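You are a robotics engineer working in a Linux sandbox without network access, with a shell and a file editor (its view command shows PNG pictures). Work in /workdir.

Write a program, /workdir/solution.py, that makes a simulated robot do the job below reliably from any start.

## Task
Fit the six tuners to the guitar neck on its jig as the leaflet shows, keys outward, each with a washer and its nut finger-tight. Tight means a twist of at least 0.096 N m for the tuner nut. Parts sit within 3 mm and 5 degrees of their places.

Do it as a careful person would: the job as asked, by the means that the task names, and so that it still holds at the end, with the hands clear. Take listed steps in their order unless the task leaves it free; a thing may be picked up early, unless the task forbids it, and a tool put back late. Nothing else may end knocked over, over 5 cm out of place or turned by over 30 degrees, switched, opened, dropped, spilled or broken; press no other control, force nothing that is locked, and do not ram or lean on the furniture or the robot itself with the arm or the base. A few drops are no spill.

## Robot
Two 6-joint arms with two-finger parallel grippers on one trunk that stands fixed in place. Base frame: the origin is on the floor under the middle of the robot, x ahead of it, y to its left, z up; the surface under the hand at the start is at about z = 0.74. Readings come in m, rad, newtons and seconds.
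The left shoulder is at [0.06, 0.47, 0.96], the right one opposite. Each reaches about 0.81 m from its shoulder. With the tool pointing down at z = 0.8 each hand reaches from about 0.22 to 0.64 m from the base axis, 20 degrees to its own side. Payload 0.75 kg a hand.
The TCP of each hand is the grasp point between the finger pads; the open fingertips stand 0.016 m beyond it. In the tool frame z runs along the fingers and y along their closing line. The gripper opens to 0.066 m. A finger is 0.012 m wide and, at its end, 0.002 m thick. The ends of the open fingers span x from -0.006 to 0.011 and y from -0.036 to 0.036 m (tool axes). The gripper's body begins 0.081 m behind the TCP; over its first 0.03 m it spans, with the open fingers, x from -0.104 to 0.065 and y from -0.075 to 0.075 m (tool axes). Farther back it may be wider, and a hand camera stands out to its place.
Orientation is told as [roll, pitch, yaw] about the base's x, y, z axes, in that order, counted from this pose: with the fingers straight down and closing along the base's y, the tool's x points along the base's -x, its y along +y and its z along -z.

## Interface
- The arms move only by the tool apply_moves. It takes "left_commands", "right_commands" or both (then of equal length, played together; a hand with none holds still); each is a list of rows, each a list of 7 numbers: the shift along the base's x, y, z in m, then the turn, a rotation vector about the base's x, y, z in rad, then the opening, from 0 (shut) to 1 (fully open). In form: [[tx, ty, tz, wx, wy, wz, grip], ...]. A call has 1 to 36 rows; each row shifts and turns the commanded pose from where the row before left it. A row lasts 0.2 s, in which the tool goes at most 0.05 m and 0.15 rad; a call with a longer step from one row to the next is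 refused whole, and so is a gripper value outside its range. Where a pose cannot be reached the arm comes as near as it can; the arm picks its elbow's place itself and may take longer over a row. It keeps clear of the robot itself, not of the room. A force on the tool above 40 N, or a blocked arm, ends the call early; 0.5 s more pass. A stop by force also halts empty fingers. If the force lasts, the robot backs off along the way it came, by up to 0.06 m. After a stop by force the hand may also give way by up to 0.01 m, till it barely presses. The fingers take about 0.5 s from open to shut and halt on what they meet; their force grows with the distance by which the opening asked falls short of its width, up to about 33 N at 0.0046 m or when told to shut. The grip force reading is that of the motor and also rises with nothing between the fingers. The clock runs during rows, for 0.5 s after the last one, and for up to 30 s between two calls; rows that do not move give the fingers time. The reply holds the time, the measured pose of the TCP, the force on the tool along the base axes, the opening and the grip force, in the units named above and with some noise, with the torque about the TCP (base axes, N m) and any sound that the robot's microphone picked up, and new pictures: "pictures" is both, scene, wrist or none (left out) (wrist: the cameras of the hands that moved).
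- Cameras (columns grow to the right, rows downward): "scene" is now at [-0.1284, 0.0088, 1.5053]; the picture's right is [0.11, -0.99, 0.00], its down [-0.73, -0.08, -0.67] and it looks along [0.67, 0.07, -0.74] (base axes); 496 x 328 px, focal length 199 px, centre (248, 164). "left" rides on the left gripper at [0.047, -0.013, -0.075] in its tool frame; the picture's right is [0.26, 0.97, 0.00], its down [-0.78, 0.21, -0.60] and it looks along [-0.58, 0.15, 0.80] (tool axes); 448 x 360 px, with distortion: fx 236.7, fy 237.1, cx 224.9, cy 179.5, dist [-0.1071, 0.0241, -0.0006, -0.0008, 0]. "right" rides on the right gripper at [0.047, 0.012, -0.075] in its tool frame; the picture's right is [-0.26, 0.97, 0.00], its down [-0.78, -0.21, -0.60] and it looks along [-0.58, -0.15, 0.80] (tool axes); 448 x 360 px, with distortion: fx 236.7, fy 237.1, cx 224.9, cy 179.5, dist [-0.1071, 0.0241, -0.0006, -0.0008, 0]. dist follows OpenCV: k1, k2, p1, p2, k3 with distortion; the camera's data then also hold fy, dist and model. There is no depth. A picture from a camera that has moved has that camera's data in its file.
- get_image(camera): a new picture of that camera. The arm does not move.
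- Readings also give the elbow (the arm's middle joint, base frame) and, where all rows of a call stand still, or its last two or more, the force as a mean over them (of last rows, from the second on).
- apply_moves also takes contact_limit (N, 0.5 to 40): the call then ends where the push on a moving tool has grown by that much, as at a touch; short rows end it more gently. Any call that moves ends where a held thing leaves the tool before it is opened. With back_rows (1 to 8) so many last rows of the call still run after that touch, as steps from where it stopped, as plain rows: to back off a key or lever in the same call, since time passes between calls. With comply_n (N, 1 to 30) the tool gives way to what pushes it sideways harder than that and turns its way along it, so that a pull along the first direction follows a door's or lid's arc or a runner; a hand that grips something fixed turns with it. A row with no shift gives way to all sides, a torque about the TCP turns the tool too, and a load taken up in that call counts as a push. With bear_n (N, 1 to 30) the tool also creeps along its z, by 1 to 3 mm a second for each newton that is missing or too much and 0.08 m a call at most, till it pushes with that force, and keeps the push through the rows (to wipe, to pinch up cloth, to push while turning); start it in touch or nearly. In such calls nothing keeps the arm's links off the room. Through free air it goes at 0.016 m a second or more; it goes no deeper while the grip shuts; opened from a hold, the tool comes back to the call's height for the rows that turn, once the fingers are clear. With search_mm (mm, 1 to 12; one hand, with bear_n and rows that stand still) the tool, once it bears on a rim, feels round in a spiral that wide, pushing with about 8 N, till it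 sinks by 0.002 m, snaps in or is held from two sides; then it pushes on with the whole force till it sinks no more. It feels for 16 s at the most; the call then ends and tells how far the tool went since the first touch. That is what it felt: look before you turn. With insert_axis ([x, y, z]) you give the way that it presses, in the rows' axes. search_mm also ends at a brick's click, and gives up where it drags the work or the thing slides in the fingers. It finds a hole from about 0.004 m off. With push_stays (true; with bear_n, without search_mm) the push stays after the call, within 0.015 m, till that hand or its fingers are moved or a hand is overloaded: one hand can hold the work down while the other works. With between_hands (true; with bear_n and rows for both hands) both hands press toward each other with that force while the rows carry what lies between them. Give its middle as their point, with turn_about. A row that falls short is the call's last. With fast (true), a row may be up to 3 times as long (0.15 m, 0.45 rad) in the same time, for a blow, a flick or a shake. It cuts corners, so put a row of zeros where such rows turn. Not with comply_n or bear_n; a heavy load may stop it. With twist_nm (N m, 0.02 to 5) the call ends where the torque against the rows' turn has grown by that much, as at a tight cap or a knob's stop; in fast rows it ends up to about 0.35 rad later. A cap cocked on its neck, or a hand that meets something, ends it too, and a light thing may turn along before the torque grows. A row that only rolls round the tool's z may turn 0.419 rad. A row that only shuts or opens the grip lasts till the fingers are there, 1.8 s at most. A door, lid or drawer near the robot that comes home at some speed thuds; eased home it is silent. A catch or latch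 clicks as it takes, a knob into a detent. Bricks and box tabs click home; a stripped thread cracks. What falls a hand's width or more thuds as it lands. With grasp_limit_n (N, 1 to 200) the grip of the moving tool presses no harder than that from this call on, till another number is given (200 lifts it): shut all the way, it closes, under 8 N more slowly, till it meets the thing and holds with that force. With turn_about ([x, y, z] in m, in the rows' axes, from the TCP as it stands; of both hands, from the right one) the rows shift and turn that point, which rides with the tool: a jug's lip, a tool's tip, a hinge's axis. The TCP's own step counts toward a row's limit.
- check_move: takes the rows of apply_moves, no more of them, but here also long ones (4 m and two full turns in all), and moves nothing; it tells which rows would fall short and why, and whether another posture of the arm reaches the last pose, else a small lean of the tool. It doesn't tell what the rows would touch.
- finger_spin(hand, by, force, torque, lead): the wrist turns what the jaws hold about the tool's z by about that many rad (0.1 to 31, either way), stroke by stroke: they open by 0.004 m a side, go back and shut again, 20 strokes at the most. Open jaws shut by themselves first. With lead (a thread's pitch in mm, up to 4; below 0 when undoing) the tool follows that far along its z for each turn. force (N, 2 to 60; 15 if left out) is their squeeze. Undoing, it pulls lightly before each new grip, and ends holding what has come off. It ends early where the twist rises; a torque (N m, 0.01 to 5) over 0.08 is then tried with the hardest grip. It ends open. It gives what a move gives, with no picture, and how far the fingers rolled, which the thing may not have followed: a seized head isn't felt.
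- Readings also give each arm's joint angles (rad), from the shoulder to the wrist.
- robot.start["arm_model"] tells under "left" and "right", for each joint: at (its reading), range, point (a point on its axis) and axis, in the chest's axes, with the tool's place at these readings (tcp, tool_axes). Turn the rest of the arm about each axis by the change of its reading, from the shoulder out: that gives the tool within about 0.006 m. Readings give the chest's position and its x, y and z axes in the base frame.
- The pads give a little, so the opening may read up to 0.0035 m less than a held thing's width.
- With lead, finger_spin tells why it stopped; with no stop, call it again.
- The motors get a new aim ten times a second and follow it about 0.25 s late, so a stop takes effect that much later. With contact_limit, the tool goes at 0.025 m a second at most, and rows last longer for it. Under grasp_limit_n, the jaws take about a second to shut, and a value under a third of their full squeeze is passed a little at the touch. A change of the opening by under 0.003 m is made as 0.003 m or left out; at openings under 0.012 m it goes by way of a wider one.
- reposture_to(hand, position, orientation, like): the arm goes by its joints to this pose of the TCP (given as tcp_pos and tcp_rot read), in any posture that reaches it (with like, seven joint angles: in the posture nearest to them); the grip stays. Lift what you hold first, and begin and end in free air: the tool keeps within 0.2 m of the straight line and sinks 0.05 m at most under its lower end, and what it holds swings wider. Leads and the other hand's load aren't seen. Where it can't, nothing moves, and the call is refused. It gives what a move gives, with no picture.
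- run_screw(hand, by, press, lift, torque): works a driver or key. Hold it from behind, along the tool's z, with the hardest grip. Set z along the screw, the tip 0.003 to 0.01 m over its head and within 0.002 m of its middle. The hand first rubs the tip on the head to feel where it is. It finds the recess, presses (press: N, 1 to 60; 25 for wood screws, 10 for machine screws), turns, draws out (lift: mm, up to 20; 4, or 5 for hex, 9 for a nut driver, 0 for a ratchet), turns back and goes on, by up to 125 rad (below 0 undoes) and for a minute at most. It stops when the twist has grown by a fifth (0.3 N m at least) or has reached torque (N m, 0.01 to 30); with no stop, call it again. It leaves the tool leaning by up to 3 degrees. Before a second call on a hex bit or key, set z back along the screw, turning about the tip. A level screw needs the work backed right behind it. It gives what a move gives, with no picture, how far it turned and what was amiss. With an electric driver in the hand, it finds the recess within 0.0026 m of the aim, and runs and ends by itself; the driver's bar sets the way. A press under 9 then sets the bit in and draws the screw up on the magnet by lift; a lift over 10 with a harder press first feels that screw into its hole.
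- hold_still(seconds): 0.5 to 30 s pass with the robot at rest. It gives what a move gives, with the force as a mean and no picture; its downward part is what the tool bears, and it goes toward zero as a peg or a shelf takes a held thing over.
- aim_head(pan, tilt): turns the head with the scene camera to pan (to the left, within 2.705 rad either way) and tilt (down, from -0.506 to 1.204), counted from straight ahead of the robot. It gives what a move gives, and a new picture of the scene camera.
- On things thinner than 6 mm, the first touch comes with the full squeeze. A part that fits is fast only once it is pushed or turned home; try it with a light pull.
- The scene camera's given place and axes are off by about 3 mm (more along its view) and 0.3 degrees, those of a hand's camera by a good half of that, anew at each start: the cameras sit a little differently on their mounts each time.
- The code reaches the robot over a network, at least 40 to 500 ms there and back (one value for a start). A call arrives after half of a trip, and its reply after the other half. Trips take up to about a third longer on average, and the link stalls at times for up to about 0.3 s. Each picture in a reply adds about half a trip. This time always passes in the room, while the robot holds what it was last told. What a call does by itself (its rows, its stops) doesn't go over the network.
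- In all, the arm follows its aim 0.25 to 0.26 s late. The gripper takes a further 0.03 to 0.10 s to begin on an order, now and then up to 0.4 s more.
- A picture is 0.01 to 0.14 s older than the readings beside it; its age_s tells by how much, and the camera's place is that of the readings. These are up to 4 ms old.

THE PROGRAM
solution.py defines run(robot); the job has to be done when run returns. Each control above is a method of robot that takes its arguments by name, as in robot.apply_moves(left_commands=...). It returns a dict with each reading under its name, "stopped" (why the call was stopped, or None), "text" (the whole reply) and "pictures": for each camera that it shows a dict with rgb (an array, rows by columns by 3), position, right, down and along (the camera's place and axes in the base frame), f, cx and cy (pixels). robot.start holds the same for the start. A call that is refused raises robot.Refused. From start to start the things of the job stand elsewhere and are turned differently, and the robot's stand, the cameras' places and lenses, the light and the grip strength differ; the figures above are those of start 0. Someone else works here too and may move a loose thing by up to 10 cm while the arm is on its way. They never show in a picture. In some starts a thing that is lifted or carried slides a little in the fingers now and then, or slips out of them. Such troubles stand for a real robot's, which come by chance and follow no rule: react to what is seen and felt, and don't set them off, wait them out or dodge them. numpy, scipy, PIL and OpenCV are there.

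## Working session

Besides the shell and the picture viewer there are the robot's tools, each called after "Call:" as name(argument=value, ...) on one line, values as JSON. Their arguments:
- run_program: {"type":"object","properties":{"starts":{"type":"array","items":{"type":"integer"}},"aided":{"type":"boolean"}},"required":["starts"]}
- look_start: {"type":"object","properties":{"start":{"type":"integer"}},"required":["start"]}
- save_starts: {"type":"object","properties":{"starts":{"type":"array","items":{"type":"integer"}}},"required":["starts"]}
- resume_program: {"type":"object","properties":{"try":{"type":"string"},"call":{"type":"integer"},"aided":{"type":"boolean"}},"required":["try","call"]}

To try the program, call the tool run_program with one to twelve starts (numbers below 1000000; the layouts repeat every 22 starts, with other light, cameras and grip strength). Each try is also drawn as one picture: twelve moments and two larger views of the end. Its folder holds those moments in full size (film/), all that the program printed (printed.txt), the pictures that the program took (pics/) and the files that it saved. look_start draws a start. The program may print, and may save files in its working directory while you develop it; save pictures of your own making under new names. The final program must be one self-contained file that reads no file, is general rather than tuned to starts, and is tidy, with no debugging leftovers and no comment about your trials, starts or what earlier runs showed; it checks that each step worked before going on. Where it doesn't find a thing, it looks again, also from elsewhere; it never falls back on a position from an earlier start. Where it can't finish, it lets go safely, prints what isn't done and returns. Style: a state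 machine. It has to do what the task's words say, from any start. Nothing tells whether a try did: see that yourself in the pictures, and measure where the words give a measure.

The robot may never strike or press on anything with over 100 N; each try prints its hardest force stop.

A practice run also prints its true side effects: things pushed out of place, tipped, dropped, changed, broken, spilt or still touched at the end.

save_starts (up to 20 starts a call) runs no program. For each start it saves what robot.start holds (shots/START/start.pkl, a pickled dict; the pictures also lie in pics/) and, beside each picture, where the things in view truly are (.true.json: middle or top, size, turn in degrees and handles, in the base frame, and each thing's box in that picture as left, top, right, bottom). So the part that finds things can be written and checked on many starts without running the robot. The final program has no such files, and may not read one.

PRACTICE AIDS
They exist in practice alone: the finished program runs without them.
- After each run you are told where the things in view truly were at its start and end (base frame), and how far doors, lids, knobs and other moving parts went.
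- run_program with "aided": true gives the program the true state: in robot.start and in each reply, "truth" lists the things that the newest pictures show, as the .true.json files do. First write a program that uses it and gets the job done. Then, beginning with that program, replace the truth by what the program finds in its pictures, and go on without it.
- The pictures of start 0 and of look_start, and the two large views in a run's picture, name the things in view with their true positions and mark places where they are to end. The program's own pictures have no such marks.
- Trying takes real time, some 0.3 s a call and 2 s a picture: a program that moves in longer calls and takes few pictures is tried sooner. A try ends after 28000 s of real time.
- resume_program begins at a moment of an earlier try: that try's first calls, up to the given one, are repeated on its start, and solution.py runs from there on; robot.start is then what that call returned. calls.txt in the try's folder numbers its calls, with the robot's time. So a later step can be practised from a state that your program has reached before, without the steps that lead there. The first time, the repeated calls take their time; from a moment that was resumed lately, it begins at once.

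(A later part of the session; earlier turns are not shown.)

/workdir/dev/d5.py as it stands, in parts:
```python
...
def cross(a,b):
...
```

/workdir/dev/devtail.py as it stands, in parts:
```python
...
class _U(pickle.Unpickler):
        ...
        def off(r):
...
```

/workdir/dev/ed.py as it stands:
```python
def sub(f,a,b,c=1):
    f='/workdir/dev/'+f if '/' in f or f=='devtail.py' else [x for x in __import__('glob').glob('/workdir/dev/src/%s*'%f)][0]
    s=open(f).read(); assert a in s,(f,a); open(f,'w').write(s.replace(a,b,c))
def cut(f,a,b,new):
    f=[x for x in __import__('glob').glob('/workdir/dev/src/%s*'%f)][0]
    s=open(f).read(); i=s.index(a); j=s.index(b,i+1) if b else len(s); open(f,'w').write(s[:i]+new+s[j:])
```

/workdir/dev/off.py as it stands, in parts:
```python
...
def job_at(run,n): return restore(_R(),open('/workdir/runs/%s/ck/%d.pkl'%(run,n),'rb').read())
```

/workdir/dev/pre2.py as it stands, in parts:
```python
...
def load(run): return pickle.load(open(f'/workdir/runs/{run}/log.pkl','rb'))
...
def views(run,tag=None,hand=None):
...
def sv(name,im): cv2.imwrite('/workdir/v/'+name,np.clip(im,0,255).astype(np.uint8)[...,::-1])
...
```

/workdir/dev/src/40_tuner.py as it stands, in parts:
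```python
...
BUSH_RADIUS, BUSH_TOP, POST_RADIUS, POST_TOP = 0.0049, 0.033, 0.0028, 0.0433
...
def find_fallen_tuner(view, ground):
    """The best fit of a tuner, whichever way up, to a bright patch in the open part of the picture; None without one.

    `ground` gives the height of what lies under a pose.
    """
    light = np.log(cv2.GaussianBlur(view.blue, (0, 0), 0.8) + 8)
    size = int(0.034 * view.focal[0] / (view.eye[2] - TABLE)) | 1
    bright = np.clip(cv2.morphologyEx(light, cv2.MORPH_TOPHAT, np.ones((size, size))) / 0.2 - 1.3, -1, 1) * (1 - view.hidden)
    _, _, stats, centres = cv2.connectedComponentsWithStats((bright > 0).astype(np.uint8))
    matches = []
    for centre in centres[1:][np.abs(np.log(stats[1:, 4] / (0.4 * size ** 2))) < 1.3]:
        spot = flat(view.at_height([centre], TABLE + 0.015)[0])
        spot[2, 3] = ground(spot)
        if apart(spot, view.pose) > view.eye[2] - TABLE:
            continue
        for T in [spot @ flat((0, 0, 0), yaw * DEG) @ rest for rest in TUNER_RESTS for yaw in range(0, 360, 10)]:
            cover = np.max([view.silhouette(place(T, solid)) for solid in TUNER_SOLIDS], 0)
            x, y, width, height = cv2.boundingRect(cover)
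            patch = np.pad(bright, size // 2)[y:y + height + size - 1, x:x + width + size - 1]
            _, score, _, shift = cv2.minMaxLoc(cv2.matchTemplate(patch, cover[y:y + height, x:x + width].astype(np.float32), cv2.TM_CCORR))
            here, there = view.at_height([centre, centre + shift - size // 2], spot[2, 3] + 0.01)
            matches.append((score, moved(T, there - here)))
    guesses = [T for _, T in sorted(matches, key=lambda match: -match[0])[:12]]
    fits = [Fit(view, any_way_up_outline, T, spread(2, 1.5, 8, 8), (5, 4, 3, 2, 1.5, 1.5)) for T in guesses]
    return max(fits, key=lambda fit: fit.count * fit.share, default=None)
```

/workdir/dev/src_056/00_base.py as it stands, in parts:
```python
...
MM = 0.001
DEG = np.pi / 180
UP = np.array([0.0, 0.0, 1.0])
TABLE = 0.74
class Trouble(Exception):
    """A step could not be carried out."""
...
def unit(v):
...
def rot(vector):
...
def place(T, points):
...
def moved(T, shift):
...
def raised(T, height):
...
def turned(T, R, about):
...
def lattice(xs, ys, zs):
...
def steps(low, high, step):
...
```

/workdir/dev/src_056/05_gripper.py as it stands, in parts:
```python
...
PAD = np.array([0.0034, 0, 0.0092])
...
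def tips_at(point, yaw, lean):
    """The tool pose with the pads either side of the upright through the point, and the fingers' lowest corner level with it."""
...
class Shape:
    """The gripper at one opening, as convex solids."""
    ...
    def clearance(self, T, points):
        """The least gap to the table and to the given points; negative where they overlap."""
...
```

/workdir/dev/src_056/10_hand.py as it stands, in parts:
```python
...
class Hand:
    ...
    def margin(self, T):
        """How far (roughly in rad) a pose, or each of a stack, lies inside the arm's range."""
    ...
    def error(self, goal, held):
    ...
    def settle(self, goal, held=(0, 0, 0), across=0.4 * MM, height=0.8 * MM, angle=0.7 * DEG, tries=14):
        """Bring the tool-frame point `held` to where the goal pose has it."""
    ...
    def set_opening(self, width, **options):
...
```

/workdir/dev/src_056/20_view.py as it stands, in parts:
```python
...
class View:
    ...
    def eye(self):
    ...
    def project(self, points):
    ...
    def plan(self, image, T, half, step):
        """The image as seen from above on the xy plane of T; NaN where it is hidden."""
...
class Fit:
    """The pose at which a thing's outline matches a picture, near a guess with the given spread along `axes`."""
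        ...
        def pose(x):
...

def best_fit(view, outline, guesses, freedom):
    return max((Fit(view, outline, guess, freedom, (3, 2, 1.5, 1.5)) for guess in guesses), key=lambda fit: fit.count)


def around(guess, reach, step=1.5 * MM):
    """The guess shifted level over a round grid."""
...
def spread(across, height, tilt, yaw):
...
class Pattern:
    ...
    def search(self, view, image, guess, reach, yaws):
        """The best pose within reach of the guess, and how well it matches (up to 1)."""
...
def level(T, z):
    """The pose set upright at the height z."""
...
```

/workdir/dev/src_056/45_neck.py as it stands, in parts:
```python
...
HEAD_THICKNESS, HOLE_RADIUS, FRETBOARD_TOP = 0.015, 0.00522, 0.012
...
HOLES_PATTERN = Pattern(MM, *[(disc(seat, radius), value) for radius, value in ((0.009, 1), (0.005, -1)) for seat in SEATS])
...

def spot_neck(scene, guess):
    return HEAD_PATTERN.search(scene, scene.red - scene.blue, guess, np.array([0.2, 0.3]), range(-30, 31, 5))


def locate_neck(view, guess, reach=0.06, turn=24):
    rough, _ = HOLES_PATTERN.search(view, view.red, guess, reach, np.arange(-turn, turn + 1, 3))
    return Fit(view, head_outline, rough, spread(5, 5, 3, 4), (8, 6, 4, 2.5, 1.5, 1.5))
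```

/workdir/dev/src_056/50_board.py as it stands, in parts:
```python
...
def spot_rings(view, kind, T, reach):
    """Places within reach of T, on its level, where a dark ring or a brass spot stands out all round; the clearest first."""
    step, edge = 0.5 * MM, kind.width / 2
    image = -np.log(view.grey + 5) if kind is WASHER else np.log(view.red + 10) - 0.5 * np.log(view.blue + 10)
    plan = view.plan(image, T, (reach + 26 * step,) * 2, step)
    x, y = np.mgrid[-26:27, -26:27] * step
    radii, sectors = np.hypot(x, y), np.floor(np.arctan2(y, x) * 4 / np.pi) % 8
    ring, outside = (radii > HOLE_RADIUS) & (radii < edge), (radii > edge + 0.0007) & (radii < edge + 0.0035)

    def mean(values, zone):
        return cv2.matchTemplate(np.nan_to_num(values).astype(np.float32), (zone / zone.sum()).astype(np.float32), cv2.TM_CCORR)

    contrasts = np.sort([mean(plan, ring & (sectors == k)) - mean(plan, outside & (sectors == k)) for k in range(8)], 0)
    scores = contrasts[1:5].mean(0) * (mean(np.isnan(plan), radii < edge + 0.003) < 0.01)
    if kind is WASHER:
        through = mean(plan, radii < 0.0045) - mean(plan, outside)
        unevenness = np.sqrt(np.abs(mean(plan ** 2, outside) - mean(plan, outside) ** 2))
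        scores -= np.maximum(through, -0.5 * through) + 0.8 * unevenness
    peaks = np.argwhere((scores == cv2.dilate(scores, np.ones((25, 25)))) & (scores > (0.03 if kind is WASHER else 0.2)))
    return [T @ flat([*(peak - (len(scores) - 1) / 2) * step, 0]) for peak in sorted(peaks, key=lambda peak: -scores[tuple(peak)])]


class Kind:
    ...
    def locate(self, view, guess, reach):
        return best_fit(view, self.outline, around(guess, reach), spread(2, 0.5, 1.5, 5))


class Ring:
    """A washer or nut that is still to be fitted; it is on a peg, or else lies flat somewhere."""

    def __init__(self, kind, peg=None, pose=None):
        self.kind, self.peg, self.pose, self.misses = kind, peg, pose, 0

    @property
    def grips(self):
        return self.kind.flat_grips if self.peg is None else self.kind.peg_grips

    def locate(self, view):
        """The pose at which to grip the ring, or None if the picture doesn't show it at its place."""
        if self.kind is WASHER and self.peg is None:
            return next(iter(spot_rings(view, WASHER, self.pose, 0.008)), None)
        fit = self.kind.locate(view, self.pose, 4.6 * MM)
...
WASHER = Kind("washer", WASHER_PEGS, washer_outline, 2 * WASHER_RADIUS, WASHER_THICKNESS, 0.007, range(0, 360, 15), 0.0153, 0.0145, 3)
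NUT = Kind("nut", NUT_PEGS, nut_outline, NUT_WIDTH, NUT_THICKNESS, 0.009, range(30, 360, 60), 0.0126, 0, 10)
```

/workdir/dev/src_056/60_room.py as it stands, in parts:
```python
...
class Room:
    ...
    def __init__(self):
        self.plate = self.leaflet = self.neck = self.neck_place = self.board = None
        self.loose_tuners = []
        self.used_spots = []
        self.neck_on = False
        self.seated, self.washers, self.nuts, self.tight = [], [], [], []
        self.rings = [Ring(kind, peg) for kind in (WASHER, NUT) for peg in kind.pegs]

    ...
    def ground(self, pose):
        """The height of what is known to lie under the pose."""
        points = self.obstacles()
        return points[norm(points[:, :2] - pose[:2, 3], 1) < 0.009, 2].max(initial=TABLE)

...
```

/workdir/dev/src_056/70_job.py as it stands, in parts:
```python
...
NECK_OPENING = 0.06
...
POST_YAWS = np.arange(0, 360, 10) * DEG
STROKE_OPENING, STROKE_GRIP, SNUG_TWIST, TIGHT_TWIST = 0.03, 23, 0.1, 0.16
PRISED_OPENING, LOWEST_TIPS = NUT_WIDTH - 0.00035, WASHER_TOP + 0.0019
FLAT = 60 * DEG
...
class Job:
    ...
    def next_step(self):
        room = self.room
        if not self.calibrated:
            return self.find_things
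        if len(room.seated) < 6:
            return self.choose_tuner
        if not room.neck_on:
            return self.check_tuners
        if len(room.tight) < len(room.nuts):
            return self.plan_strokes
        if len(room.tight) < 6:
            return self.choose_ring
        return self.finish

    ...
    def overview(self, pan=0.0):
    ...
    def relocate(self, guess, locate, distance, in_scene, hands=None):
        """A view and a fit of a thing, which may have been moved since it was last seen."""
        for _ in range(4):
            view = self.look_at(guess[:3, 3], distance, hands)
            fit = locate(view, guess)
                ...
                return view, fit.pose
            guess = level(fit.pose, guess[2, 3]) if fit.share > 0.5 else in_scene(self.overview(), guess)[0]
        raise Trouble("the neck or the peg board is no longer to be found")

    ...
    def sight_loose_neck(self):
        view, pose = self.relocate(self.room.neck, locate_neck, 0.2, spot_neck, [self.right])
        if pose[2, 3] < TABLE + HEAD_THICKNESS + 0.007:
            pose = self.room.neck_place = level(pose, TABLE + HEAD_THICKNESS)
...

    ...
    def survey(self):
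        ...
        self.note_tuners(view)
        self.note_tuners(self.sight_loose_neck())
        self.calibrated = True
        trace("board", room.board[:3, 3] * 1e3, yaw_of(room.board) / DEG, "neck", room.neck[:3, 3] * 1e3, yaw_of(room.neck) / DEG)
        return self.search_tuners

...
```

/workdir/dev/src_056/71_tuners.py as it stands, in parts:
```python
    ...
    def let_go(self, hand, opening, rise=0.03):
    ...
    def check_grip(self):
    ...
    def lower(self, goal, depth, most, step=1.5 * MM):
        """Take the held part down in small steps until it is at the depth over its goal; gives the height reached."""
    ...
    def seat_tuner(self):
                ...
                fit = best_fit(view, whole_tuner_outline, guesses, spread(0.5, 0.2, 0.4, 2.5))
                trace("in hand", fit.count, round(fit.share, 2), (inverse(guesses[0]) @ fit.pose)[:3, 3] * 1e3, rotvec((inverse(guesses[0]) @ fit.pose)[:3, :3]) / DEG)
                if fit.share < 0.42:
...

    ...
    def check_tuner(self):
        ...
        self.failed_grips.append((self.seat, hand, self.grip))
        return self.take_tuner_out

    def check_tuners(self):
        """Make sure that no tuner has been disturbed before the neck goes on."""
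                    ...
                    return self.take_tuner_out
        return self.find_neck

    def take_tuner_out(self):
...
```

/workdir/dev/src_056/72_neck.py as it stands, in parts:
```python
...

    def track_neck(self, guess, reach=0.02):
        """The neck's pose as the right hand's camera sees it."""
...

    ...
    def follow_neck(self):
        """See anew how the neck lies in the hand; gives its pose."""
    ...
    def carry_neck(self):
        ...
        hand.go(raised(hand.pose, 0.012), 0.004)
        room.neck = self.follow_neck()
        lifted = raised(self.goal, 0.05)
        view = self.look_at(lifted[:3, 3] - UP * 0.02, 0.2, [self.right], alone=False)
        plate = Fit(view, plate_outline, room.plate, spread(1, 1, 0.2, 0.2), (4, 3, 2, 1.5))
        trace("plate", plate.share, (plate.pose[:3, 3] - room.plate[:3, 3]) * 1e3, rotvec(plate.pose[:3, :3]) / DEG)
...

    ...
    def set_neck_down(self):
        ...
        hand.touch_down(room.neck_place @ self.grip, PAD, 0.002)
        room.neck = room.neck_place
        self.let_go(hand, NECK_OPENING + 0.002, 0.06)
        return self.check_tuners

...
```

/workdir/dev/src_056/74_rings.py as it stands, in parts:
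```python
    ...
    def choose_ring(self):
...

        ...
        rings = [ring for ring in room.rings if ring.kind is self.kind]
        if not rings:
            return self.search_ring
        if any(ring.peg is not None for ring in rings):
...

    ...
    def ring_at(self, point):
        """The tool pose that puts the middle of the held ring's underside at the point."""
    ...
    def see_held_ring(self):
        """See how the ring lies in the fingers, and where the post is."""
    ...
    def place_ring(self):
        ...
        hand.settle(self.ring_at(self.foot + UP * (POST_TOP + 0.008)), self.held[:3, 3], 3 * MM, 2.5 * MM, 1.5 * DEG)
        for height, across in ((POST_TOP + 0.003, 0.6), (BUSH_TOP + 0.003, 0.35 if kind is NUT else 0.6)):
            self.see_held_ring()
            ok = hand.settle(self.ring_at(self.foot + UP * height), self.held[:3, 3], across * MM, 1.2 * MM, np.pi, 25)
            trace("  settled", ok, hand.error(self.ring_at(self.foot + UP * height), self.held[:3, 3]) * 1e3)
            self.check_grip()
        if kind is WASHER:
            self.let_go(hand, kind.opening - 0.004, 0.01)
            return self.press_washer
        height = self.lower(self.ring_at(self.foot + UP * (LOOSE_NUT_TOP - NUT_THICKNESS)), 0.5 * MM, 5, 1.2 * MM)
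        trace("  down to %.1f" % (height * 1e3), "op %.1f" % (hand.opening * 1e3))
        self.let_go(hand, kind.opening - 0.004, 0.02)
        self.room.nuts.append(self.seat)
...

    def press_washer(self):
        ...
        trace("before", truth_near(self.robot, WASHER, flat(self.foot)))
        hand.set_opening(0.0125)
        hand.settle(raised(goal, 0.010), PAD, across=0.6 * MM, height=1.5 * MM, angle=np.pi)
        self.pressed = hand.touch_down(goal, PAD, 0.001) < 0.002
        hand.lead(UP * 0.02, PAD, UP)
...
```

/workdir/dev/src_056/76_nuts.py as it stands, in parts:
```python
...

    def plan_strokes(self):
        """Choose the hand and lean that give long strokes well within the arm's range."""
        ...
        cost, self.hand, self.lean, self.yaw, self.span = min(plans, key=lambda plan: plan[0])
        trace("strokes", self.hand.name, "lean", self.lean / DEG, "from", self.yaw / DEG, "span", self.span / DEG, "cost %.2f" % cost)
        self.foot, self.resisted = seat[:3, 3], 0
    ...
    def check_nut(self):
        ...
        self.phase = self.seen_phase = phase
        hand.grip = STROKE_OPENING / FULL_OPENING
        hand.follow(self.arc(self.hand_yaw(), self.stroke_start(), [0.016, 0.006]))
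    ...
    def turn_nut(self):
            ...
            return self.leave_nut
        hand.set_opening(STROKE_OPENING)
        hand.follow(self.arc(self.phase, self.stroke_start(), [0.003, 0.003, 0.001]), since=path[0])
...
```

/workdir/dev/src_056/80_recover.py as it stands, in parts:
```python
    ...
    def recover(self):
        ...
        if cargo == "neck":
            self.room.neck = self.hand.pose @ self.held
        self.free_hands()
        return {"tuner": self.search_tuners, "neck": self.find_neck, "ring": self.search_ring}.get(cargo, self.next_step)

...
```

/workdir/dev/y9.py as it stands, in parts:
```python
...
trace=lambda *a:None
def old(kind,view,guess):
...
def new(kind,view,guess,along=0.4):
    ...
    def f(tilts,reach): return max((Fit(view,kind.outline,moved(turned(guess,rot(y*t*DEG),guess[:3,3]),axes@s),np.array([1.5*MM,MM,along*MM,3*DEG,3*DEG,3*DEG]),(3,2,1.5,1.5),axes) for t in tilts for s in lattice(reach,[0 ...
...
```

```bash
cd /workdir/dev; cat devtail.py main.py x5.py; cat y9.py y11.py off.py; cat rep.py
```

```text
# ---- development only
import pickle, time, sys, os, traceback
np.set_printoptions(suppress=True, linewidth=200, precision=2, legacy='1.25')
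CAP=[2600,25]
class Logged:
    def __init__(s, robot, base=0):
        s.r = robot; s.start = robot.start; s.Refused = robot.Refused; s.log = [('start', {}, robot.start)]; s.last=robot.start; s.base=base; s.stops=0
    @property
    def n(s): return s.base+len(s.log)-1
    def __getattr__(s, n):
        if n.startswith('__'): raise AttributeError(n)
        def f(**k):
            if len(s.log)>CAP[0] or s.stops>CAP[1]: raise KeyboardInterrupt('cap')
            o = getattr(s.r, n)(**k); s.log.append((n, k, o))
            if 'time' in o: s.last=o
            if o.get('stopped') and 'torque' not in o['stopped']: s.stops+=1
            if o.get('stopped'): print('   [%d] %s stopped: %s' % (s.n, n, o['stopped'][:130]))
            extra=[l[:170] for l in o.get('text','').split('\n') if any(w in l for w in ('sound','heard','click','thud','crack','left the','out of reach'))]
            if extra: print('   [%d]' % s.n, extra)
            return o
        return f
    def save(s, n='log.pkl'): pickle.dump(s.log, open(n, 'wb'))
VIEWS=[]
trace=print
_look=Hand.look
def look(self):
    v=_look(self); v.n=len(self.robot.log)-1
    VIEWS.append(dict(n=v.n,hand=self.name,pose=v.pose,tool=v.tool,joints=v.joints,opening=v.opening,tag=TAG[0])); return v
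Hand.look=look
TAG=[None]
class _P(pickle.Pickler):
    def persistent_id(s,o):
        if isinstance(o,Logged): return 'robot'
class _U(pickle.Unpickler):
    def persistent_load(s,i): return s.robot
    def find_class(s,m,n):
        return globals()[n] if n in globals() and isinstance(globals()[n],type) and globals()[n].__module__==Job.__module__ else super().find_class(m,n)
def plain(o):
    if isinstance(o,Logged): return ('@robot',)
    if isinstance(o,Counter): return ('@counter',dict(o))
    if isinstance(o,Hand): return ('@hand',o.name)
    if isinstance(o,Kind): return ('@ring',o.name)
    if type(o) in (list,tuple): return type(o)(plain(x) for x in o)
    if type(o) is dict: return {k:plain(x) for k,x in o.items()}
    if type(o).__module__==Job.__module__: return ('@obj',type(o).__name__,plain(vars(o)))
    return o
def unplain(o,job):
    if type(o) is tuple and o and isinstance(o[0],str):
        if o[0]=='@robot': return job.robot
        if o[0]=='@counter': return Counter(o[1])
        if o[0]=='@ring': return WASHER if o[1]=='washer' else NUT
        if o[0]=='@hand': return job.H[o[1]]
        if o[0]=='@obj': x=globals()[o[1]].__new__(globals()[o[1]]); vars(x).update(unplain(o[2],job)); return x
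    if type(o) in (list,tuple): return type(o)(unplain(x,job) for x in o)
    if type(o) is dict: return {k:unplain(x,job) for k,x in o.items()}
    return o
def checkpoint(job,name):
    os.makedirs('ck',exist_ok=True)
    hands={h.name:plain({k:v for k,v in vars(h).items() if k!='reply'}) for h in job.hands}
    pickle.dump((name,hands,plain({k:v for k,v in vars(job).items() if k not in ('H','trouble')})),open('ck/%d.pkl'%job.robot.n,'wb'))
def restore(robot,blob):
    name,hands,state=pickle.loads(blob); job=Job.__new__(Job); job.robot=robot; job.H={h:Hand.__new__(Hand) for h in hands}
    for h in hands: vars(job.H[h]).update(unplain(hands[h],job))
    job.trouble=None; vars(job).update(unplain(state,job)); room=job.room
    if not hasattr(room,'rings'):
        room.rings=[Ring(k,k.pegs[i]) for k in (WASHER,NUT) for i in room.full_pegs[k.name]]; room.set_board(room.board)
    if isinstance(getattr(job,'ring',None),Ring):
        job.ring=next((r for r in room.rings if r.pose is not None and np.allclose(r.pose,job.ring.pose)),job.ring)
    return job,name
RESUMES=[]
STOP_AT=None
def truths(robot,name):
    for e in robot.log[::-1]:
        if e[2].get('truth'): return [t for t in e[2]['truth'] if t['name']==name]
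    return []
def truth_near(robot,kind,T,r=0.015):
    return [(t['centre'],t['tilt']) for t in truths(robot,'fibre washer' if kind is WASHER else 'tuner nut') if norm(t['centre'][:2]-T[:2,3])<r]
def dev(f):
    def run(robot):
        def off(r):
            hs=pickle.loads(r[1])[1]
            return sum(abs(hs[h]['joints'][k]-robot.start[h+'_joint angles'][j]) for h in hs for k,j in ((1,1),(2,3)))
        RESUME=min(RESUMES,key=off) if len(RESUMES)>1 else RESUMES[0] if RESUMES else None
        robot=Logged(robot,RESUME[0] if RESUME else 0)
        out=sys.stdout; sys.stdout=open('out.txt','w',buffering=1)
        try:
            if RESUME: job,name=restore(robot,RESUME[1])
            else: job,name=Job(robot),'find_things'
            f(job,name)
        except BaseException:
            traceback.print_exc(file=sys.stdout)
        finally: robot.save(); pickle.dump(VIEWS,open('views.pkl','wb'))
    return run
def drive(job,name,until=None):
    state=getattr(job,name)
    while state and state.__name__!=until:
        TAG[0]=state.__name__; checkpoint(job,state.__name__); print('== %s [%d]'%(state.__name__,job.robot.n))
        state=job.step(state)
    if state: checkpoint(job,state.__name__); print('== %s [%d] (held)'%(state.__name__,job.robot.n))
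@dev
def run(job,name):
    drive(job,name)
CAP[0]=900
@dev
def run(job,name):
    drive(job,name,'choose_tuner')
    room,robot=job.room,job.robot; rng=np.random.default_rng(int(room.plate[0,3]*1e5))
    def tn(kind): return truths(robot,'fibre washer' if kind is WASHER else 'tuner nut')
    def drop(kind,p):
        hand=job.hand; goal=job.ring_at(np.r_[p,TABLE+0.078]); job.carry(goal,CLEAR_LEVEL)
        TAG[0]='held'; v=hand.look(); g=hand.pose@job.held; fit=kind.locate(v,g,1.6*MM)
        print('CARRIED',kind.name,round(fit.share,2),(fit.pose-g)[:3,3]*1e3,truth_near(robot,kind,g,0.025),'op %.1f'%(hand.opening*1e3))
        job.let_go(hand,0.03,0.005); robot.hold_still(seconds=1); TAG[0]='dropped'
        found=job.note_ring(job.look_at(np.r_[p,TABLE],0.19))
        print('LANDED',kind.name,found,p*1e3,[(t['centre'],t['tilt']) for t in tn(kind) if t['centre'][2]<0.752]); TAG[0]=None
        return found
    for k in range(7):
        kind=NUT if k>=5 else WASHER
        room.washers=list(range(6)) if kind is NUT else [s for s in range(6) if s!=k%6]; room.nuts=[s for s in range(6) if s!=k%6]
        try:
            job.choose_ring(); TAG[0]='pick'; print('== pick',robot.n)
            if job.pick_ring().__name__=='put_ring_off': print('MISSED peg'); continue
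            job.yaw=heading(job.hand.pose)
            P=[p for p in job.free_places(job.ring.pose,0.04) if job.hand.margin(job.ring_at(np.r_[p,TABLE+0.078]))>0.02 and all(norm(p-c)>0.04 for c in room.used_spots)]
            p=P[rng.integers(len(P))]
            if not drop(kind,p): continue
            job.ring=ring=room.rings[-1]; job.spot=None
            pick=job.picking_costs(ring); pick+=rng.uniform(0,1,pick.shape[:2])[...,None]
            job.adopt_ring(pick,np.where(np.isfinite(job.placing_costs(job.seat)),0,3.0)); TAG[0]='flatpick'; print('== flatpick',robot.n)
            for t in range(3):
                ok=job.pick_ring().__name__!='put_ring_off'
                if ok: break
                print('MISSED flat')
            if not ok: room.used_spots.append(ring.pose[:2,3]); continue
            job.yaw=heading(job.hand.pose)
            drop(kind,ring.pose[:2,3])
            room.used_spots.append(ring.pose[:2,3])
            for r in room.rings:
                if r.peg is None: r.misses=100
        except (Trouble,ValueError) as e:
            print('!! TROUBLE',e,robot.n); job.free_hands()
    for k in range(4):
        try:
            job.choose_tuner(); TAG[0]='tpick'
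            if job.pick_tuner().__name__ not in('seat_tuner','set_tuner_down'): continue
            hand=job.hand
            P=[p for p in job.free_places(job.tuner,0.03) if hand.margin(raised(flat([*p,TABLE],yaw_of(job.tuner)),0.08)@inverse(job.held))>0.02] or [job.tuner[:2,3]]
            p=P[rng.integers(len(P))]
            if k==3: p=room.plate[:2,3]+rng.uniform(-0.05,0.05,2)
            goal=raised(flat([*p,TABLE],yaw_of(job.tuner)),rng.uniform(0.05,0.1))@inverse(job.held)
            if hand.margin(goal)<0.01: goal=raised(hand.pose,0.07); p=goal[:2,3]
            job.carry(goal,CLEAR_LEVEL+0.02); job.let_go(hand,0.03,0.005); robot.hold_still(seconds=1); TAG[0]='toppled'
            job.look_at(np.r_[p,TABLE],0.22); job.look_at(np.r_[p,TABLE],0.16)
            print('TUNER',p*1e3,[t for t in truths(robot,'tuner') if norm(t['centre'][:2]-p)<0.1 and t['tilt']>3])
        except (Trouble,ValueError) as e:
            print('!! TROUBLE',e,robot.n); job.free_hands()
    job.finish()
exec(open('off.py').read())
from pre2 import views,load,draw,sv
import re
trace=lambda *a:None
def old(kind,view,guess):
    fit = kind.locate(view, guess, 1.6 * MM)
    if fit.share < 0.5:
        fit = best_fit(view, kind.outline, [T for z in (-4, -2, 0, 2) for T in around(raised(guess, z * MM), 4.6 * MM)], spread(2, 2, 10, 5))
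    return fit
def new(kind,view,guess,along=0.4):
    ray=unit(guess[:3,3]-view.eye); y=view.tool[:3,1]; x=unit(np.cross(y,ray)); axes=np.c_[x,np.cross(ray,x),ray]
    def f(tilts,reach): return max((Fit(view,kind.outline,moved(turned(guess,rot(y*t*DEG),guess[:3,3]),axes@s),np.array([1.5*MM,MM,along*MM,3*DEG,3*DEG,3*DEG]),(3,2,1.5,1.5),axes) for t in tilts for s in lattice(reach,[0],[0])*MM),key=lambda f:f.count)
    fit=f((0,),(0,-1.5,1.5))
    if fit.share<0.75: fit=f((0,-8,8,-16,16),(0,-1.5,1.5,-3,3))
    return fit
D=[]
for d in sorted(glob.glob('/workdir/runs/057*')):
    run=d.split('/')[-1]; L=load(run); V=views(run,'place_ring')
    ns=[int(x) for x in re.findall(r'== place_ring \[(\d+)\]',open(d+'/out.txt').read())]
    for n in ns:
        job,_=job_at(run,n); v=next((v for v in V if v.n>n),None)
        if v is None: continue
        kind=job.kind; guess=v.tool@job.held
        tr=L[v.n][2].get('truth') or L[v.n-1][2]['truth']
        ts=[t for t in tr if t['name']==('fibre washer' if kind is WASHER else 'tuner nut') and t['centre'][2]>0.79]
        if not ts: continue
        fa,fb=old(kind,v,guess),new(kind,v,guess)
        v.hide(place(fb.pose,kind.body),1); foot=job.see_posts(v,job.seat)
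        pl=job.room.plate[:2,3]; ends=[t['centre'][:2] for e in L[::-1][:400] for t in e[2].get('truth',[]) if t['name']=='tuner']
        keys=np.array(ends); keys=keys[keys[:,0]>keys[:,0].mean()]
        tp=np.array([0.05*round((keys[:,0].mean()-0.0395-0.043)/0.05)+0.043,0]) 
        if not len(ts): continue
        cs=np.array([t['centre'][:2] for e in L[n:n+400] for t in e[2].get('truth',[]) if t['name']=='fibre washer' and t['centre'][2]<0.7795 and t['centre'][2]>0.778 and norm(t['centre'][:2]-foot[:2])<0.018])
        post=cs.mean(0) if len(cs) else np.array([0.468,0.104])
        true=np.array(ts[0]['centre'][:2])-post
        ray=unit(guess[:3,3]-v.eye); h=unit(ray[:2])
        e=[((T[:2,3]-foot[:2])-true)@h*1e3 for T in (guess,fa.pose,fb.pose)]
        D.append((kind.name,round(job.lean/DEG),*e,fa.share,fb.share,ts[0]['tilt'],tilt_of(fb.pose)/DEG,run[4:],n))
pickle.dump(D,open('D.pkl','wb'))
for k in('washer','nut'):
  for lo,hi in((-60,-30),(-30,-1),(0,13),(14,31)):
    X=np.array([d[2:7] for d in D if d[0]==k and lo<=d[1]<=hi])
    if len(X): print(k,lo,hi,len(X),'mean',X[:,:3].mean(0),'sd',X[:,:3].std(0),'max',np.abs(X[:,:3]).max(0),'share min',X[:,3:].min(0))
print([np.round(d[1:9],1).tolist() for d in D if d[7]>5])
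exec(open('off.py').read())
from pre2 import views,load,draw,sv
import time
C=pickle.load(open('top.pkl','rb')); ims=[]; cache={}
for run,n,t in C:
    if run not in cache: cache[run]=(views(run,'toppled'),job_at(run,max(int(f.split('/')[-1][:-4]) for f in glob.glob(f'/workdir/runs/{run}/ck/*')))[0],load(run))
    V,job,L=cache[run]; v=next(v for v in V if v.n==n); h0=v.hidden.copy(); room=job.room; room.loose_tuners=[]
    off=np.r_[room.plate[:2,3]-[0.05*round((room.plate[0,3]-0.043)/0.05)+0.043,0.05*round((room.plate[1,3]-0.016)/0.05)+0.016],0]
    for o in v.truth or L[n-1][2]['truth']:
        if o['name']=='tuner' and norm(np.array(o['centre'])-t['centre'])>0.03: v.hide(cylinder(0.028,TABLE,TABLE+0.03)+np.r_[o['centre'][:2],0]+off,2)
    v.hide(place(room.board,BOARD_POINTS),3)
    t0=time.time(); fit=find_fallen_tuner(v,room.ground); v.hidden=h0
    if fit is None: print(run,n,'none'); continue
    T=fit.pose; c=place(T,[0.0147,0,0.0217])
    print(run[9:],n,'tilt',t['tilt'],round(tilt_of(T)/DEG),fit.count,round(fit.share,2),(c-t['centre']-off)*1e3,'%.1fs'%(time.time()-t0))
    ims.append(cv2.resize(draw(v,[place(T,any_way_up_outline(v,T)[0].points)],3,(t['centre'],50),0.8,'%s %d %.2f'%(run[9:],v.n,fit.share)),(190,190)))
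while len(ims)%7: ims.append(ims[0]*0)
sv('a.png',np.vstack([np.hstack(ims[i:i+7]) for i in range(0,len(ims),7)]))
# offline restore of a checkpoint
import glob,pickle,sys
exec(''.join(open(_f).read() for _f in sorted(glob.glob('/workdir/dev/src/*.py')))+open('/workdir/dev/devtail.py').read())
from plot import plot,grid
class _R:
    n=0; log=[]
def job_at(run,n): return restore(_R(),open('/workdir/runs/%s/ck/%d.pkl'%(run,n),'rb').read())
import sys,glob,re,os
# summary of runs: rep.py first [last]
a=int(sys.argv[1]); b=int(sys.argv[2]) if len(sys.argv)>2 else 999
for d in sorted(glob.glob('/workdir/runs/*')):
    n=int(os.path.basename(d).split('_')[0])
    if not a<=n<=b or not os.path.exists(d+'/out.txt'): continue
    L=open(d+'/out.txt').read().split('\n'); st=[l.split()[1] for l in L if l.startswith('== ')]
    c=lambda s: st.count(s)
    print('####',os.path.basename(d),'last:',[l for l in L if l.startswith('== ')][-1][3:],'| pickT',c('pick_tuner'),'seat',c('seat_tuner'),'down',c('set_tuner_down'),'neck',c('pick_neck'),c('align_neck'),'ring',c('pick_ring'),'chkW',c('check_washer'),'plans',c('plan_strokes'),'chkN',c('check_nut'),'strokes',c('turn_nut'))
    cur=''; out=[]
    for i,l in enumerate(L):
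        if l.startswith('== '): cur=l[3:]
        if l.startswith('!!') or 'Error' in l or ('stopped' in l and 'torque grew' not in l and "['" not in l) or any(w in l for w in ('thud','crack','heard','bad grip','not at its')): out.append(('   '+cur+' | '+re.sub(' +',' ',l))[:150])
    print('\n'.join(out[:int(os.environ.get('N',6))])+(' ...+%d'%(len(out)-int(os.environ.get('N',6))) if len(out)>int(os.environ.get('N',6)) else '')) if out else 0
```

```bash
cd /workdir/dev; cp -r src src_057; cat > e10.py <<'EOF'
from ed import *
# A
sub('70','STROKE_OPENING, STROKE_GRIP, SNUG_TWIST, TIGHT_TWIST = 0.03, 23, 0.1, 0.16','STROKE_OPENINGS, STROKE_GRIP, SNUG_TWIST, TIGHT_TWIST = (0.03, 0.025, 0.022), 23, 0.1, 0.16')
cut('76','    def plan_strokes(self):','        trace("strokes"','''    def stroke_plans(self, seat, opening):
        """(cost, hand, lean, lowest yaw, span) for each way of swinging the open jaws round the nut."""
        shape, obstacles = Shape(opening), self.room.obstacles(apart_from=seat)
        yaws = np.arange(0, 360, 5) * DEG
        plans = []
        for lean in np.array([0, -8, -15, -22, -28, -34, -39, -43, -47]) * DEG:
            poses = np.array([tips_at(place(seat, UP * LOWEST_TIPS), yaw, lean) for yaw in yaws])
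            free = np.array([shape.clearance(T, obstacles) > 0.002 for T in poses])
            for hand in self.hands:
                margins = np.where(free, np.minimum(hand.margin(poses), hand.margin(raised(poses, 0.025))), -1)
                for flats in range(1, 6):
                    worst = np.min([np.roll(margins, -k) for k in range(12 * flats + 3)], axis=0)
                    if worst.max() > 0.01:
                        cost = 1 / flats + lean ** 2 + 0.05 / (0.03 + worst.max())
                        plans.append((cost, hand, lean, yaws[worst.argmax()], flats * FLAT + 10 * DEG))
        return plans

    def plan_strokes(self):
        """Choose the hand and lean that give long strokes well within the arm's range."""
        seat = self.room.seat(self.seat)
        for self.stroke_opening in STROKE_OPENINGS:
            plans = self.stroke_plans(seat, self.stroke_opening)
            if plans:
                break
        else:
            raise Trouble("no hand can turn a nut")
        cost, self.hand, self.lean, self.yaw, self.span = min(plans, key=lambda plan: plan[0])
''')
sub('76','"cost %.2f" % cost)','"cost %.2f" % cost, self.stroke_opening)')
sub('76','hand.grip = STROKE_OPENING /','hand.grip = self.stroke_opening /')
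sub('76','hand.set_opening(STROKE_OPENING)','hand.set_opening(self.stroke_opening)',5)
# B
sub('74','''        hand.set_opening(0.0125)
        hand.settle(raised(goal, 0.010), PAD, across=0.6 * MM, height=1.5 * MM, angle=np.pi)
''','''        for opening, across in ((WASHER.opening - 0.004, 1.2), (0.0125, 0.6)):
            hand.set_opening(opening)
            hand.settle(raised(goal, 0.010), PAD, across * MM, 1.5 * MM, np.pi)
''')
sub('74','''        if not rings:
            return self.search_ring''','''        if len(rings) < len(seats):
            return self.search_ring''')
sub('74','''            self.let_go(hand, kind.opening - 0.004, 0.01)
''','''            self.let_go(hand, kind.opening - 0.004, 0.006)
''')
# C
sub('50','''        return best_fit(view, self.outline, around(guess, reach), spread(2, 0.5, 1.5, 5))
''','''        return best_fit(view, self.outline, around(guess, reach), spread(2, 0.5, 1.5, 5))

    def locate_held(self, view, guess):
        """A ring may shift and tip between the fingers. A picture hardly tells its distance, so that is kept."""
        ray = unit(guess[:3, 3] - view.eye)
        along_pads = unit(np.cross(view.tool[:3, 1], ray))
        axes = np.c_[along_pads, np.cross(ray, along_pads), ray]
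        freedom = np.r_[np.array([1.5, 1, 0.5]) * MM, [4 * DEG] * 3]
        for turns, shifts in ((lattice([0], [0], [0]), (0, -1.5, 1.5)),
                              (lattice((0, -10, 10), (0, -8, 8, -16, 16), [0]), (0, -1.5, 1.5, -3, 3))):
            guesses = [moved(turned(guess, rot(axes @ turn * DEG), guess[:3, 3]), along_pads * shift * MM)
                       for turn in turns for shift in shifts]
            fit = best_fit(view, self.outline, guesses, freedom, axes)
            if fit.share > 0.75:
                break
        return fit
''')
sub('20','''def best_fit(view, outline, guesses, freedom):
    return max((Fit(view, outline, guess, freedom, (3, 2, 1.5, 1.5)) for guess in guesses), key=lambda fit: fit.count)''','''def best_fit(view, outline, guesses, freedom, axes=np.eye(3)):
    return max((Fit(view, outline, guess, freedom, (3, 2, 1.5, 1.5), axes) for guess in guesses), key=lambda fit: fit.count)''')
cut('74','        fit = kind.locate(view, guess, 1.6 * MM)','        trace("in hand"','        fit = kind.locate_held(view, guess)\n')
EOF
python3 e10.py
cat > y12.py <<'EOF'
s=open('y9.py').read().replace("fa,fb=old(kind,v,guess),new(kind,v,guess)","fa,fb=new(kind,v,guess),kind.locate_held(v,guess)")
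exec(s)
EOF
time python3 y12.py; grep -n -A14 "== place_ring \[746\]" ../runs/057_start37/out.txt | cut -c1-220
```

```text
washer -60 -30 7 mean [-0.76 -0.15 -0.12] sd [1.37 1.33 1.33] max [3.04 2.42 2.41] share min [0.42 0.49]
washer -30 -1 16 mean [-0.39  0.16  0.16] sd [1.15 1.01 1.01] max [2.43 2.73 2.73] share min [0.57 0.61]
washer 0 13 10 mean [-0.47  0.    0.01] sd [0.94 0.56 0.54] max [1.96 1.04 0.94] share min [0.74 0.82]
washer 14 31 33 mean [0.33 0.26 0.27] sd [0.88 0.54 0.54] max [2.13 1.35 1.35] share min [0.76 0.77]
nut -60 -30 2 mean [-0.52 -0.16 -0.19] sd [0.59 0.41 0.41] max [1.11 0.57 0.59] share min [0.82 0.82]
nut -30 -1 8 mean [-0.35 -0.33 -0.36] sd [0.83 0.72 0.71] max [2.26 1.95 1.95] share min [0.82 0.82]
nut 0 13 19 mean [-0.25  0.15  0.14] sd [0.95 0.54 0.54] max [2.14 1.38 1.36] share min [0.67 0.67]
nut 14 31 14 mean [-0.12 -0.08 -0.25] sd [0.75 0.43 0.47] max [1.2  0.67 1.17] share min [0.57 0.6 ]
[[-12.0, -1.6, -1.1, -1.1, 0.7, 0.8, 6.0, 6.1], [12.0, 2.0, 0.2, 0.2, 0.8, 0.9, 6.0, 2.2], [-12.0, 2.4, 2.7, 2.7, 1.0, 1.0, 8.0, 6.1], [-12.0, -0.3, 0.6, 0.6, 0.8, 0.9, 7.0, 5.7], [30.0, -0.1, 0.6, 0.6, 1.0, 1.0, 8.0, 4.7], [22.0, -0.7, -0.4, -0.4, 0.9, 0.9, 8.0, 2.9], [22.0, 1.6, 0.9, 0.9, 0.9, 0.9, 9.0, 3.2], [0.0, -1.2, -0.4, -0.4, 0.9, 0.9, 9.0, 6.5], [30.0, 0.2, 0.0, 0.1, 0.8, 0.8, 7.0, 3.6], [0.0, -0.9, 1.0, 0.9, 0.7, 0.8, 17.0, 6.5], [0.0, -0.5, 0.4, 0.4, 0.8, 1.0, 13.0, 7.8], [30.0, 1.0, 0.4, 0.4, 1.0, 1.0, 6.0, 2.4], [22.0, -1.1, 0.0, 0.0, 1.0, 1.0, 6.0, 3.6], [-36.0, -1.2, -0.4, -0.4, 0.9, 0.9, 6.0, 6.0], [-12.0, 0.4, 1.2, 1.2, 1.0, 1.0, 6.0, 4.7], [-12.0, -1.1, -0.1, -0.1, 1.0, 1.0, 7.0, 5.6], [22.0, -1.5, 0.3, 0.3, 1.0, 1.0, 6.0, 1.0], [30.0, 0.5, 0.7, 0.8, 0.8, 0.9, 16.0, 3.2], [-36.0, 0.2, 1.1, 1.1, 0.5, 0.9, 14.0, 12.6]]
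281:== place_ring [746]
282-in hand 46 0.98 [-3.61 -1.11  3.21] [ 7.08 11.02 -0.05] [([0.469, 0.103, 0.806], 14)]
283-  posts 82 0.68 [-0.68  0.5   0.05]
284-  settled True [0.07 0.04 0.61]
285-in hand 46 0.96 [ 0.32 -0.01 -0.68] [ 1.75 -0.66 -5.22] [([0.464, 0.1, 0.801], 15)]
286-  posts 69 0.69 [-1.25  0.25  0.24]
287-   [759] apply_moves stopped: stopped in row 1 (right hand): the held thing left the tool; the commanded pose is now the measured one
288-   [759] ['stopped in row 1 (right hand): the held thing left the tool; the commanded pose is now the measured one']
289-!! TROUBLE Lost a part slipped out of the fingers 759
290-== recover [759]
291-== search_ring [763]
292-  posts 50 0.42 [-0.72 -1.03 -0.17]
293-washer 110 121
294-!! TROUBLE Trouble a washer is lost 817
295-== recover [817]
real	1m43.378s
user	1m38.376s
sys	0m1.868s
```

```bash
cd /workdir/dev; cat > e11.py <<'EOF'
from ed import *
cut('74','        for height, across in ((POST_TOP + 0.003, 0.6)','        if kind is WASHER:\n            self.let_go','''        self.see_held_ring()
        hand.settle(self.ring_at(self.foot + UP * (POST_TOP + 0.003)), self.held[:3, 3], 0.6 * MM, 1.2 * MM, np.pi, 25)
        self.see_held_ring()
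        hand.settle(self.ring_at(self.foot + UP * (POST_TOP + 0.003)), self.held[:3, 3], 0.8 * MM, 1.5 * MM, np.pi)
        self.lower(self.ring_at(self.foot + UP * POST_TOP), -1.5 * MM, 5, 1.8 * MM)
        goal = self.ring_at(self.foot + UP * (BUSH_TOP + 0.003))
        hand.settle(goal, self.held[:3, 3], (0.35 if kind is NUT else 0.6) * MM, 1.2 * MM, np.pi, 25)
        trace("  settled", hand.error(goal, self.held[:3, 3]) * 1e3)
        self.check_grip()
''')
sub('60','1) < 0.009, 2].max(initial=TABLE)','1) < 0.0065, 2].max(initial=TABLE)')
# D
sub('45','''def locate_neck(view, guess, reach=0.06, turn=24):
    rough, _ = HOLES_PATTERN.search(view, view.red, guess, reach, np.arange(-turn, turn + 1, 3))
    return Fit(view, head_outline, rough, spread(5, 5, 3, 4), (8, 6, 4, 2.5, 1.5, 1.5))
''','''def locate_neck(view, guess, reach=0.06, turn=24):
    rough, _ = HOLES_PATTERN.search(view, view.red, guess, reach, np.arange(-turn, turn + 1, 3))
    return Fit(view, head_outline, rough, spread(5, 5, 3, 4), (8, 6, 4, 2.5, 1.5, 1.5))


def locate_loose_neck(view, guess):
    """The neck may lie on the table, or on or against the jig."""
    fit = locate_neck(view, guess)
    if fit.share > 0.7:
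        return fit
    fits = [locate_neck(view, level(guess, TABLE + height), 0.08, 36) for height in steps(HEAD_THICKNESS, 0.075, 0.012)]
    return max(fit, *fits, key=lambda fit: fit.count)
''')
sub('70','self.relocate(self.room.neck, locate_neck, 0.2','self.relocate(self.room.neck, locate_loose_neck, 0.2')
sub('70','''            guess = level(fit.pose, guess[2, 3]) if fit.share > 0.5 else in_scene(self.overview(), guess)[0]''','''            guess = fit.pose if fit.share > 0.5 else in_scene(self.overview(), guess)[0]
            guess = level(guess, guess[2, 3])''')
sub('60','        self.neck_on = False\n','        self.tuners_checked = self.neck_on = False\n')
sub('70','''            return self.check_tuners
        if len(room.tight)''','''            return self.find_neck
        if len(room.tight)''')
sub('71','''                    return self.take_tuner_out
        return self.find_neck''','''                    return self.take_tuner_out
        self.room.tuners_checked = True
        return self.find_neck''')
sub('72','''        self.sight_loose_neck()
        return self.pick_neck
''','''        """The tuners are looked over first, unless the neck has to be lifted off the jig for that."""
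        room = self.room
        if not room.tuners_checked and room.neck is room.neck_place:
            return self.check_tuners
        self.sight_loose_neck()
        return self.pick_neck if room.tuners_checked or room.neck is not room.neck_place else self.check_tuners
''')
sub('72','''        room.neck = self.follow_neck()
        lifted''','''        room.neck = self.follow_neck()
        if not room.tuners_checked:
            return self.set_neck_down
        lifted''')
sub('72','''        room.neck = room.neck_place
        self.let_go(hand, NECK_OPENING + 0.002, 0.06)
        return self.check_tuners''','''        room.neck, room.tuners_checked = room.neck_place, False
        self.let_go(hand, NECK_OPENING + 0.002, 0.06)
        return self.next_step''')
sub('80','''            self.room.neck = self.hand.pose @ self.held
''','''            self.room.neck, self.room.tuners_checked = level(self.hand.pose @ self.held, TABLE + HEAD_THICKNESS), False
''')
sub('80','''        return {"tuner": self.search_tuners, "neck": self.find_neck, "ring": self.search_ring}.get(cargo, self.next_step)''','''        return self.search_tuners if cargo == "tuner" else self.next_step''')
EOF
python3 e11.py; grep -n -A28 "== carry_neck" ../runs/057_start24/out.txt | cut -c1-200 | head -50; python3 - <<'EOF'
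exec(open('/workdir/dev/off.py').read())
from pre2 import views,load,draw,sv
L=load('057_start24')
for e in L[-3:]:
    for t in e[2].get('truth',[]):
        if t['name'] in('guitar neck','tuner'): print(t['name'],t['centre'],t.get('tilt'),t.get('yaw'))
    print()
EOF
```

```text
248:== carry_neck [749]
249-  neck 0.9 [-168.93  -22.34  -10.9 ] [ 0.32  0.01 -1.43] vs guess [-0.51 -0.05  0.44] op 46.8 [-0.7, -1.5, -11.3]
250-plate 0.23161764705882354 [ 1.61 -0.5   0.14] [ 0.01  0.02 -0.14]
251-   [755] apply_moves stopped: stopped in row 9 (left hand): the held thing left the tool; the commanded pose is now the measured one
252-   [755] ['stopped in row 9 (left hand): the held thing left the tool; the commanded pose is now the measured one']
253-!! TROUBLE Lost a part slipped out of the fingers 755
254-== recover [755]
255-== find_neck [757]
256-relocate 0.13 [-24.8   58.61  -1.33] 1.920099861770418
257-relocate 0.06 [-53.15 -39.21   0.61] 5.874112902167075
258-relocate 0.07 [-53.17 -41.77   0.09] 5.951855478251629
259-relocate 0.07 [-52.78 -39.92   1.24] 6.012525471929474
260-!! TROUBLE Trouble the neck or the peg board is no longer to be found 774
261-== recover [774]
262-== next_step [774]
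263-== check_tuners [774]
264-sits 108 0.79 [-0.71  0.93 -0.16] 0.62 [-0.75  1.75  0.  ] 0.9
265-sits 47 0.34 [ 0.72  0.86 -0.04] -0.3 [ 0.24 -5.75 -0.  ] 1.25
266-sits 66 0.49 [ 0.15 -0.03 -0.04] -0.23 [-5.75 -0.49  0.  ] 1.26
267-== take_tuner_out [778]
268-post [-4.73  9.51  0.  ] 1.1633585691452026
269-!! TROUBLE Trouble no tuner can be reached 780
270-== recover [780]
271-== next_step [780]
272-== choose_tuner [780]
273-== search_tuners [780]
274-[]
275-!! TROUBLE Trouble no more tuners were found 825
276-== recover [825]
guitar neck [0.323, 0.336, 0.754] 0 -96.0
tuner [0.482, 0.116, 0.774] 0 90.0
tuner [0.482, 0.078, 0.774] 0 90.0
tuner [0.404, 0.116, 0.773] 11 -91.0
tuner [0.403, 0.154, 0.773] 11 -90.0
tuner [0.482, 0.154, 0.774] 0 89.0
tuner [0.404, 0.077, 0.773] 11 -86.0

guitar neck [0.323, 0.336, 0.754] 0 -96.0
tuner [0.482, 0.116, 0.774] 0 90.0
tuner [0.482, 0.078, 0.774] 0 90.0
tuner [0.404, 0.116, 0.773] 11 -91.0
tuner [0.403, 0.154, 0.773] 11 -90.0
tuner [0.482, 0.154, 0.774] 0 89.0
tuner [0.404, 0.077, 0.773] 11 -86.0

guitar neck [0.323, 0.336, 0.754] 0 -96.0
tuner [0.482, 0.116, 0.774] 0 90.0
tuner [0.482, 0.078, 0.774] 0 90.0
tuner [0.404, 0.116, 0.773] 11 -91.0
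tuner [0.403, 0.154, 0.773] 11 -90.0
tuner [0.482, 0.154, 0.774] 0 89.0
tuner [0.404, 0.077, 0.773] 11 -86.0
```

```bash
cd /workdir/dev; cat > e12.py <<'EOF'
from ed import *
cut('72','        """The tuners are looked over first','    def track_neck','''        """The tuners are looked over first, unless the neck has to be lifted off the jig for that."""
        self.sight_loose_neck()
        return self.check_tuners if lies_on_table(self.room.neck) and not self.room.tuners_checked else self.pick_neck

''')
sub('70','if pose[2, 3] < TABLE + HEAD_THICKNESS + 0.007:','if lies_on_table(pose):')
sub('45','def spot_neck(','''def lies_on_table(neck):
    return neck[2, 3] < TABLE + HEAD_THICKNESS + 0.007


def spot_neck(''')
sub('40','''            x, y, width, height = cv2.boundingRect(cover)
''','''            x, y, width, height = cv2.boundingRect(cover)
            if not width:
                continue
''')
EOF
python3 e12.py; time python3 y11.py 2>&1 | tail -60
```

```text
0 435 tilt 105 101 83 0.63 [-1.28 -0.57 -1.54] 1.5s
0 433 tilt 105 101 98 0.75 [-1.37 -0.08 -1.52] 2.0s
0 401 tilt 77 104 21 0.16 [76.33 63.97  8.08] 5.6s
0 399 tilt 77 87 48 0.34 [150.59 127.56  -1.65] 4.5s
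15 459 tilt 6 5 26 0.3 [-15.28 144.12  15.4 ] 3.5s
15 457 tilt 6 103 19 0.2 [ 21.7  171.27  13.88] 3.5s
15 440 tilt 6 5 93 0.74 [-1.98  0.36 -2.85] 3.0s
15 438 tilt 6 5 99 0.85 [-1.74  1.72 -2.21] 3.1s
17 334 tilt 90 103 27 0.29 [61.97 32.7  -1.09] 2.6s
17 305 tilt 90 108 39 0.28 [19.54 77.13 -2.03] 3.1s
17 303 tilt 90 96 45 0.3 [-30.13 114.78   0.06] 3.6s
2 361 tilt 0 101 35 0.27 [-16.93 -21.29   0.21] 2.9s
2 359 tilt 0 114 48 0.3 [ 36.18  -8.3  -20.59] 3.9s
4 512 tilt 90 82 30 0.19 [  1.84 -43.8  -23.55] 3.0s
4 510 tilt 90 114 56 0.39 [  7.46 110.69 -21.89] 4.4s
4 473 tilt 90 102 0 0.0 [41.35 50.02 -2.77] 1.9s
4 471 tilt 90 83 19 0.27 [ 60.22 198.87  14.29] 2.5s
6 501 tilt 0 93 31 0.22 [34.97 24.1  -3.35] 3.4s
6 499 tilt 0 7 40 0.33 [  5.85 -54.   -12.65] 3.6s
6 463 tilt 90 75 45 0.35 [-52.91 121.86  15.84] 3.9s
6 461 tilt 90 90 26 0.18 [-111.82  178.93    0.32] 3.3s
6 444 tilt 90 95 37 0.3 [-35.73 116.49  15.75] 2.7s
6 442 tilt 90 105 35 0.32 [-148.8   156.63    9.16] 2.9s
9 249 tilt 18 83 25 0.47 [-66.76  98.12   9.3 ] 4.1s
9 247 tilt 18 7 34 0.31 [110.92  77.31   3.34] 3.5s
9 247 tilt 90 7 34 0.31 [ 94.92 197.31  25.34] 3.9s
9 232 tilt 90 106 22 0.2 [-54.03 161.41  23.78] 4.4s
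9 230 tilt 90 90 52 0.33 [-56.28 156.47   2.06] 3.9s
9 216 tilt 90 98 34 0.19 [70.77 43.31 -3.09] 2.7s
9 214 tilt 90 108 55 0.37 [ 83.8  114.04   9.58] 3.1s
real	1m43.328s
user	1m40.350s
sys	0m0.556s
```

```bash
cd /workdir/dev; cat > y13.py <<'EOF'
exec(open('off.py').read())
from pre2 import views,load,draw,sv
C=pickle.load(open('top.pkl','rb')); ims=[]; cache={}
for run,n,t in [C[i] for i in (0,2,8,9,13,15,19,21,27,29)]:
    if run not in cache: cache[run]=(views(run,'toppled'),job_at(run,max(int(f.split('/')[-1][:-4]) for f in glob.glob(f'/workdir/runs/{run}/ck/*')))[0],load(run))
    V,job,L=cache[run]; v=next(v for v in V if v.n==n)
    light = np.log(cv2.GaussianBlur(v.blue, (0, 0), 0.8) + 8)
    size = int(0.034 * v.focal[0] / (v.eye[2] - TABLE)) | 1
    bright = np.clip(cv2.morphologyEx(light, cv2.MORPH_TOPHAT, np.ones((size, size))) / 0.2 - 1.3, -1, 1) * (1 - v.hidden)
    c=v.project(np.array(t['centre'])).astype(int); 
    def crop(im):
        im=np.pad(im,((60,60),(60,60),(0,0))); return cv2.resize(im[c[1]:c[1]+120,c[0]:c[0]+120],(240,240),interpolation=cv2.INTER_CUBIC)
    ims.append(np.vstack([crop(v.rgb.astype(np.uint8)),crop(np.dstack([((bright+1)*127).astype(np.uint8)]*3))]))
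    print(run,n,size,t['tilt'],c)
sv('a.png',np.vstack([np.hstack(ims[:5]),np.hstack(ims[5:])]))
EOF
python3 y13.py
```

```text
056_start0 435 51 105 [170 137]
056_start0 401 51 77 [196 221]
056_start17 334 37 90 [173  56]
056_start17 305 51 90 [178 183]
056_start4 512 51 90 [231 134]
056_start4 473 51 90 [196 121]
056_start6 463 51 90 [102 111]
056_start6 444 51 90 [257  65]
056_start9 230 37 90 [161  87]
056_start9 214 37 90 [267 136]
```

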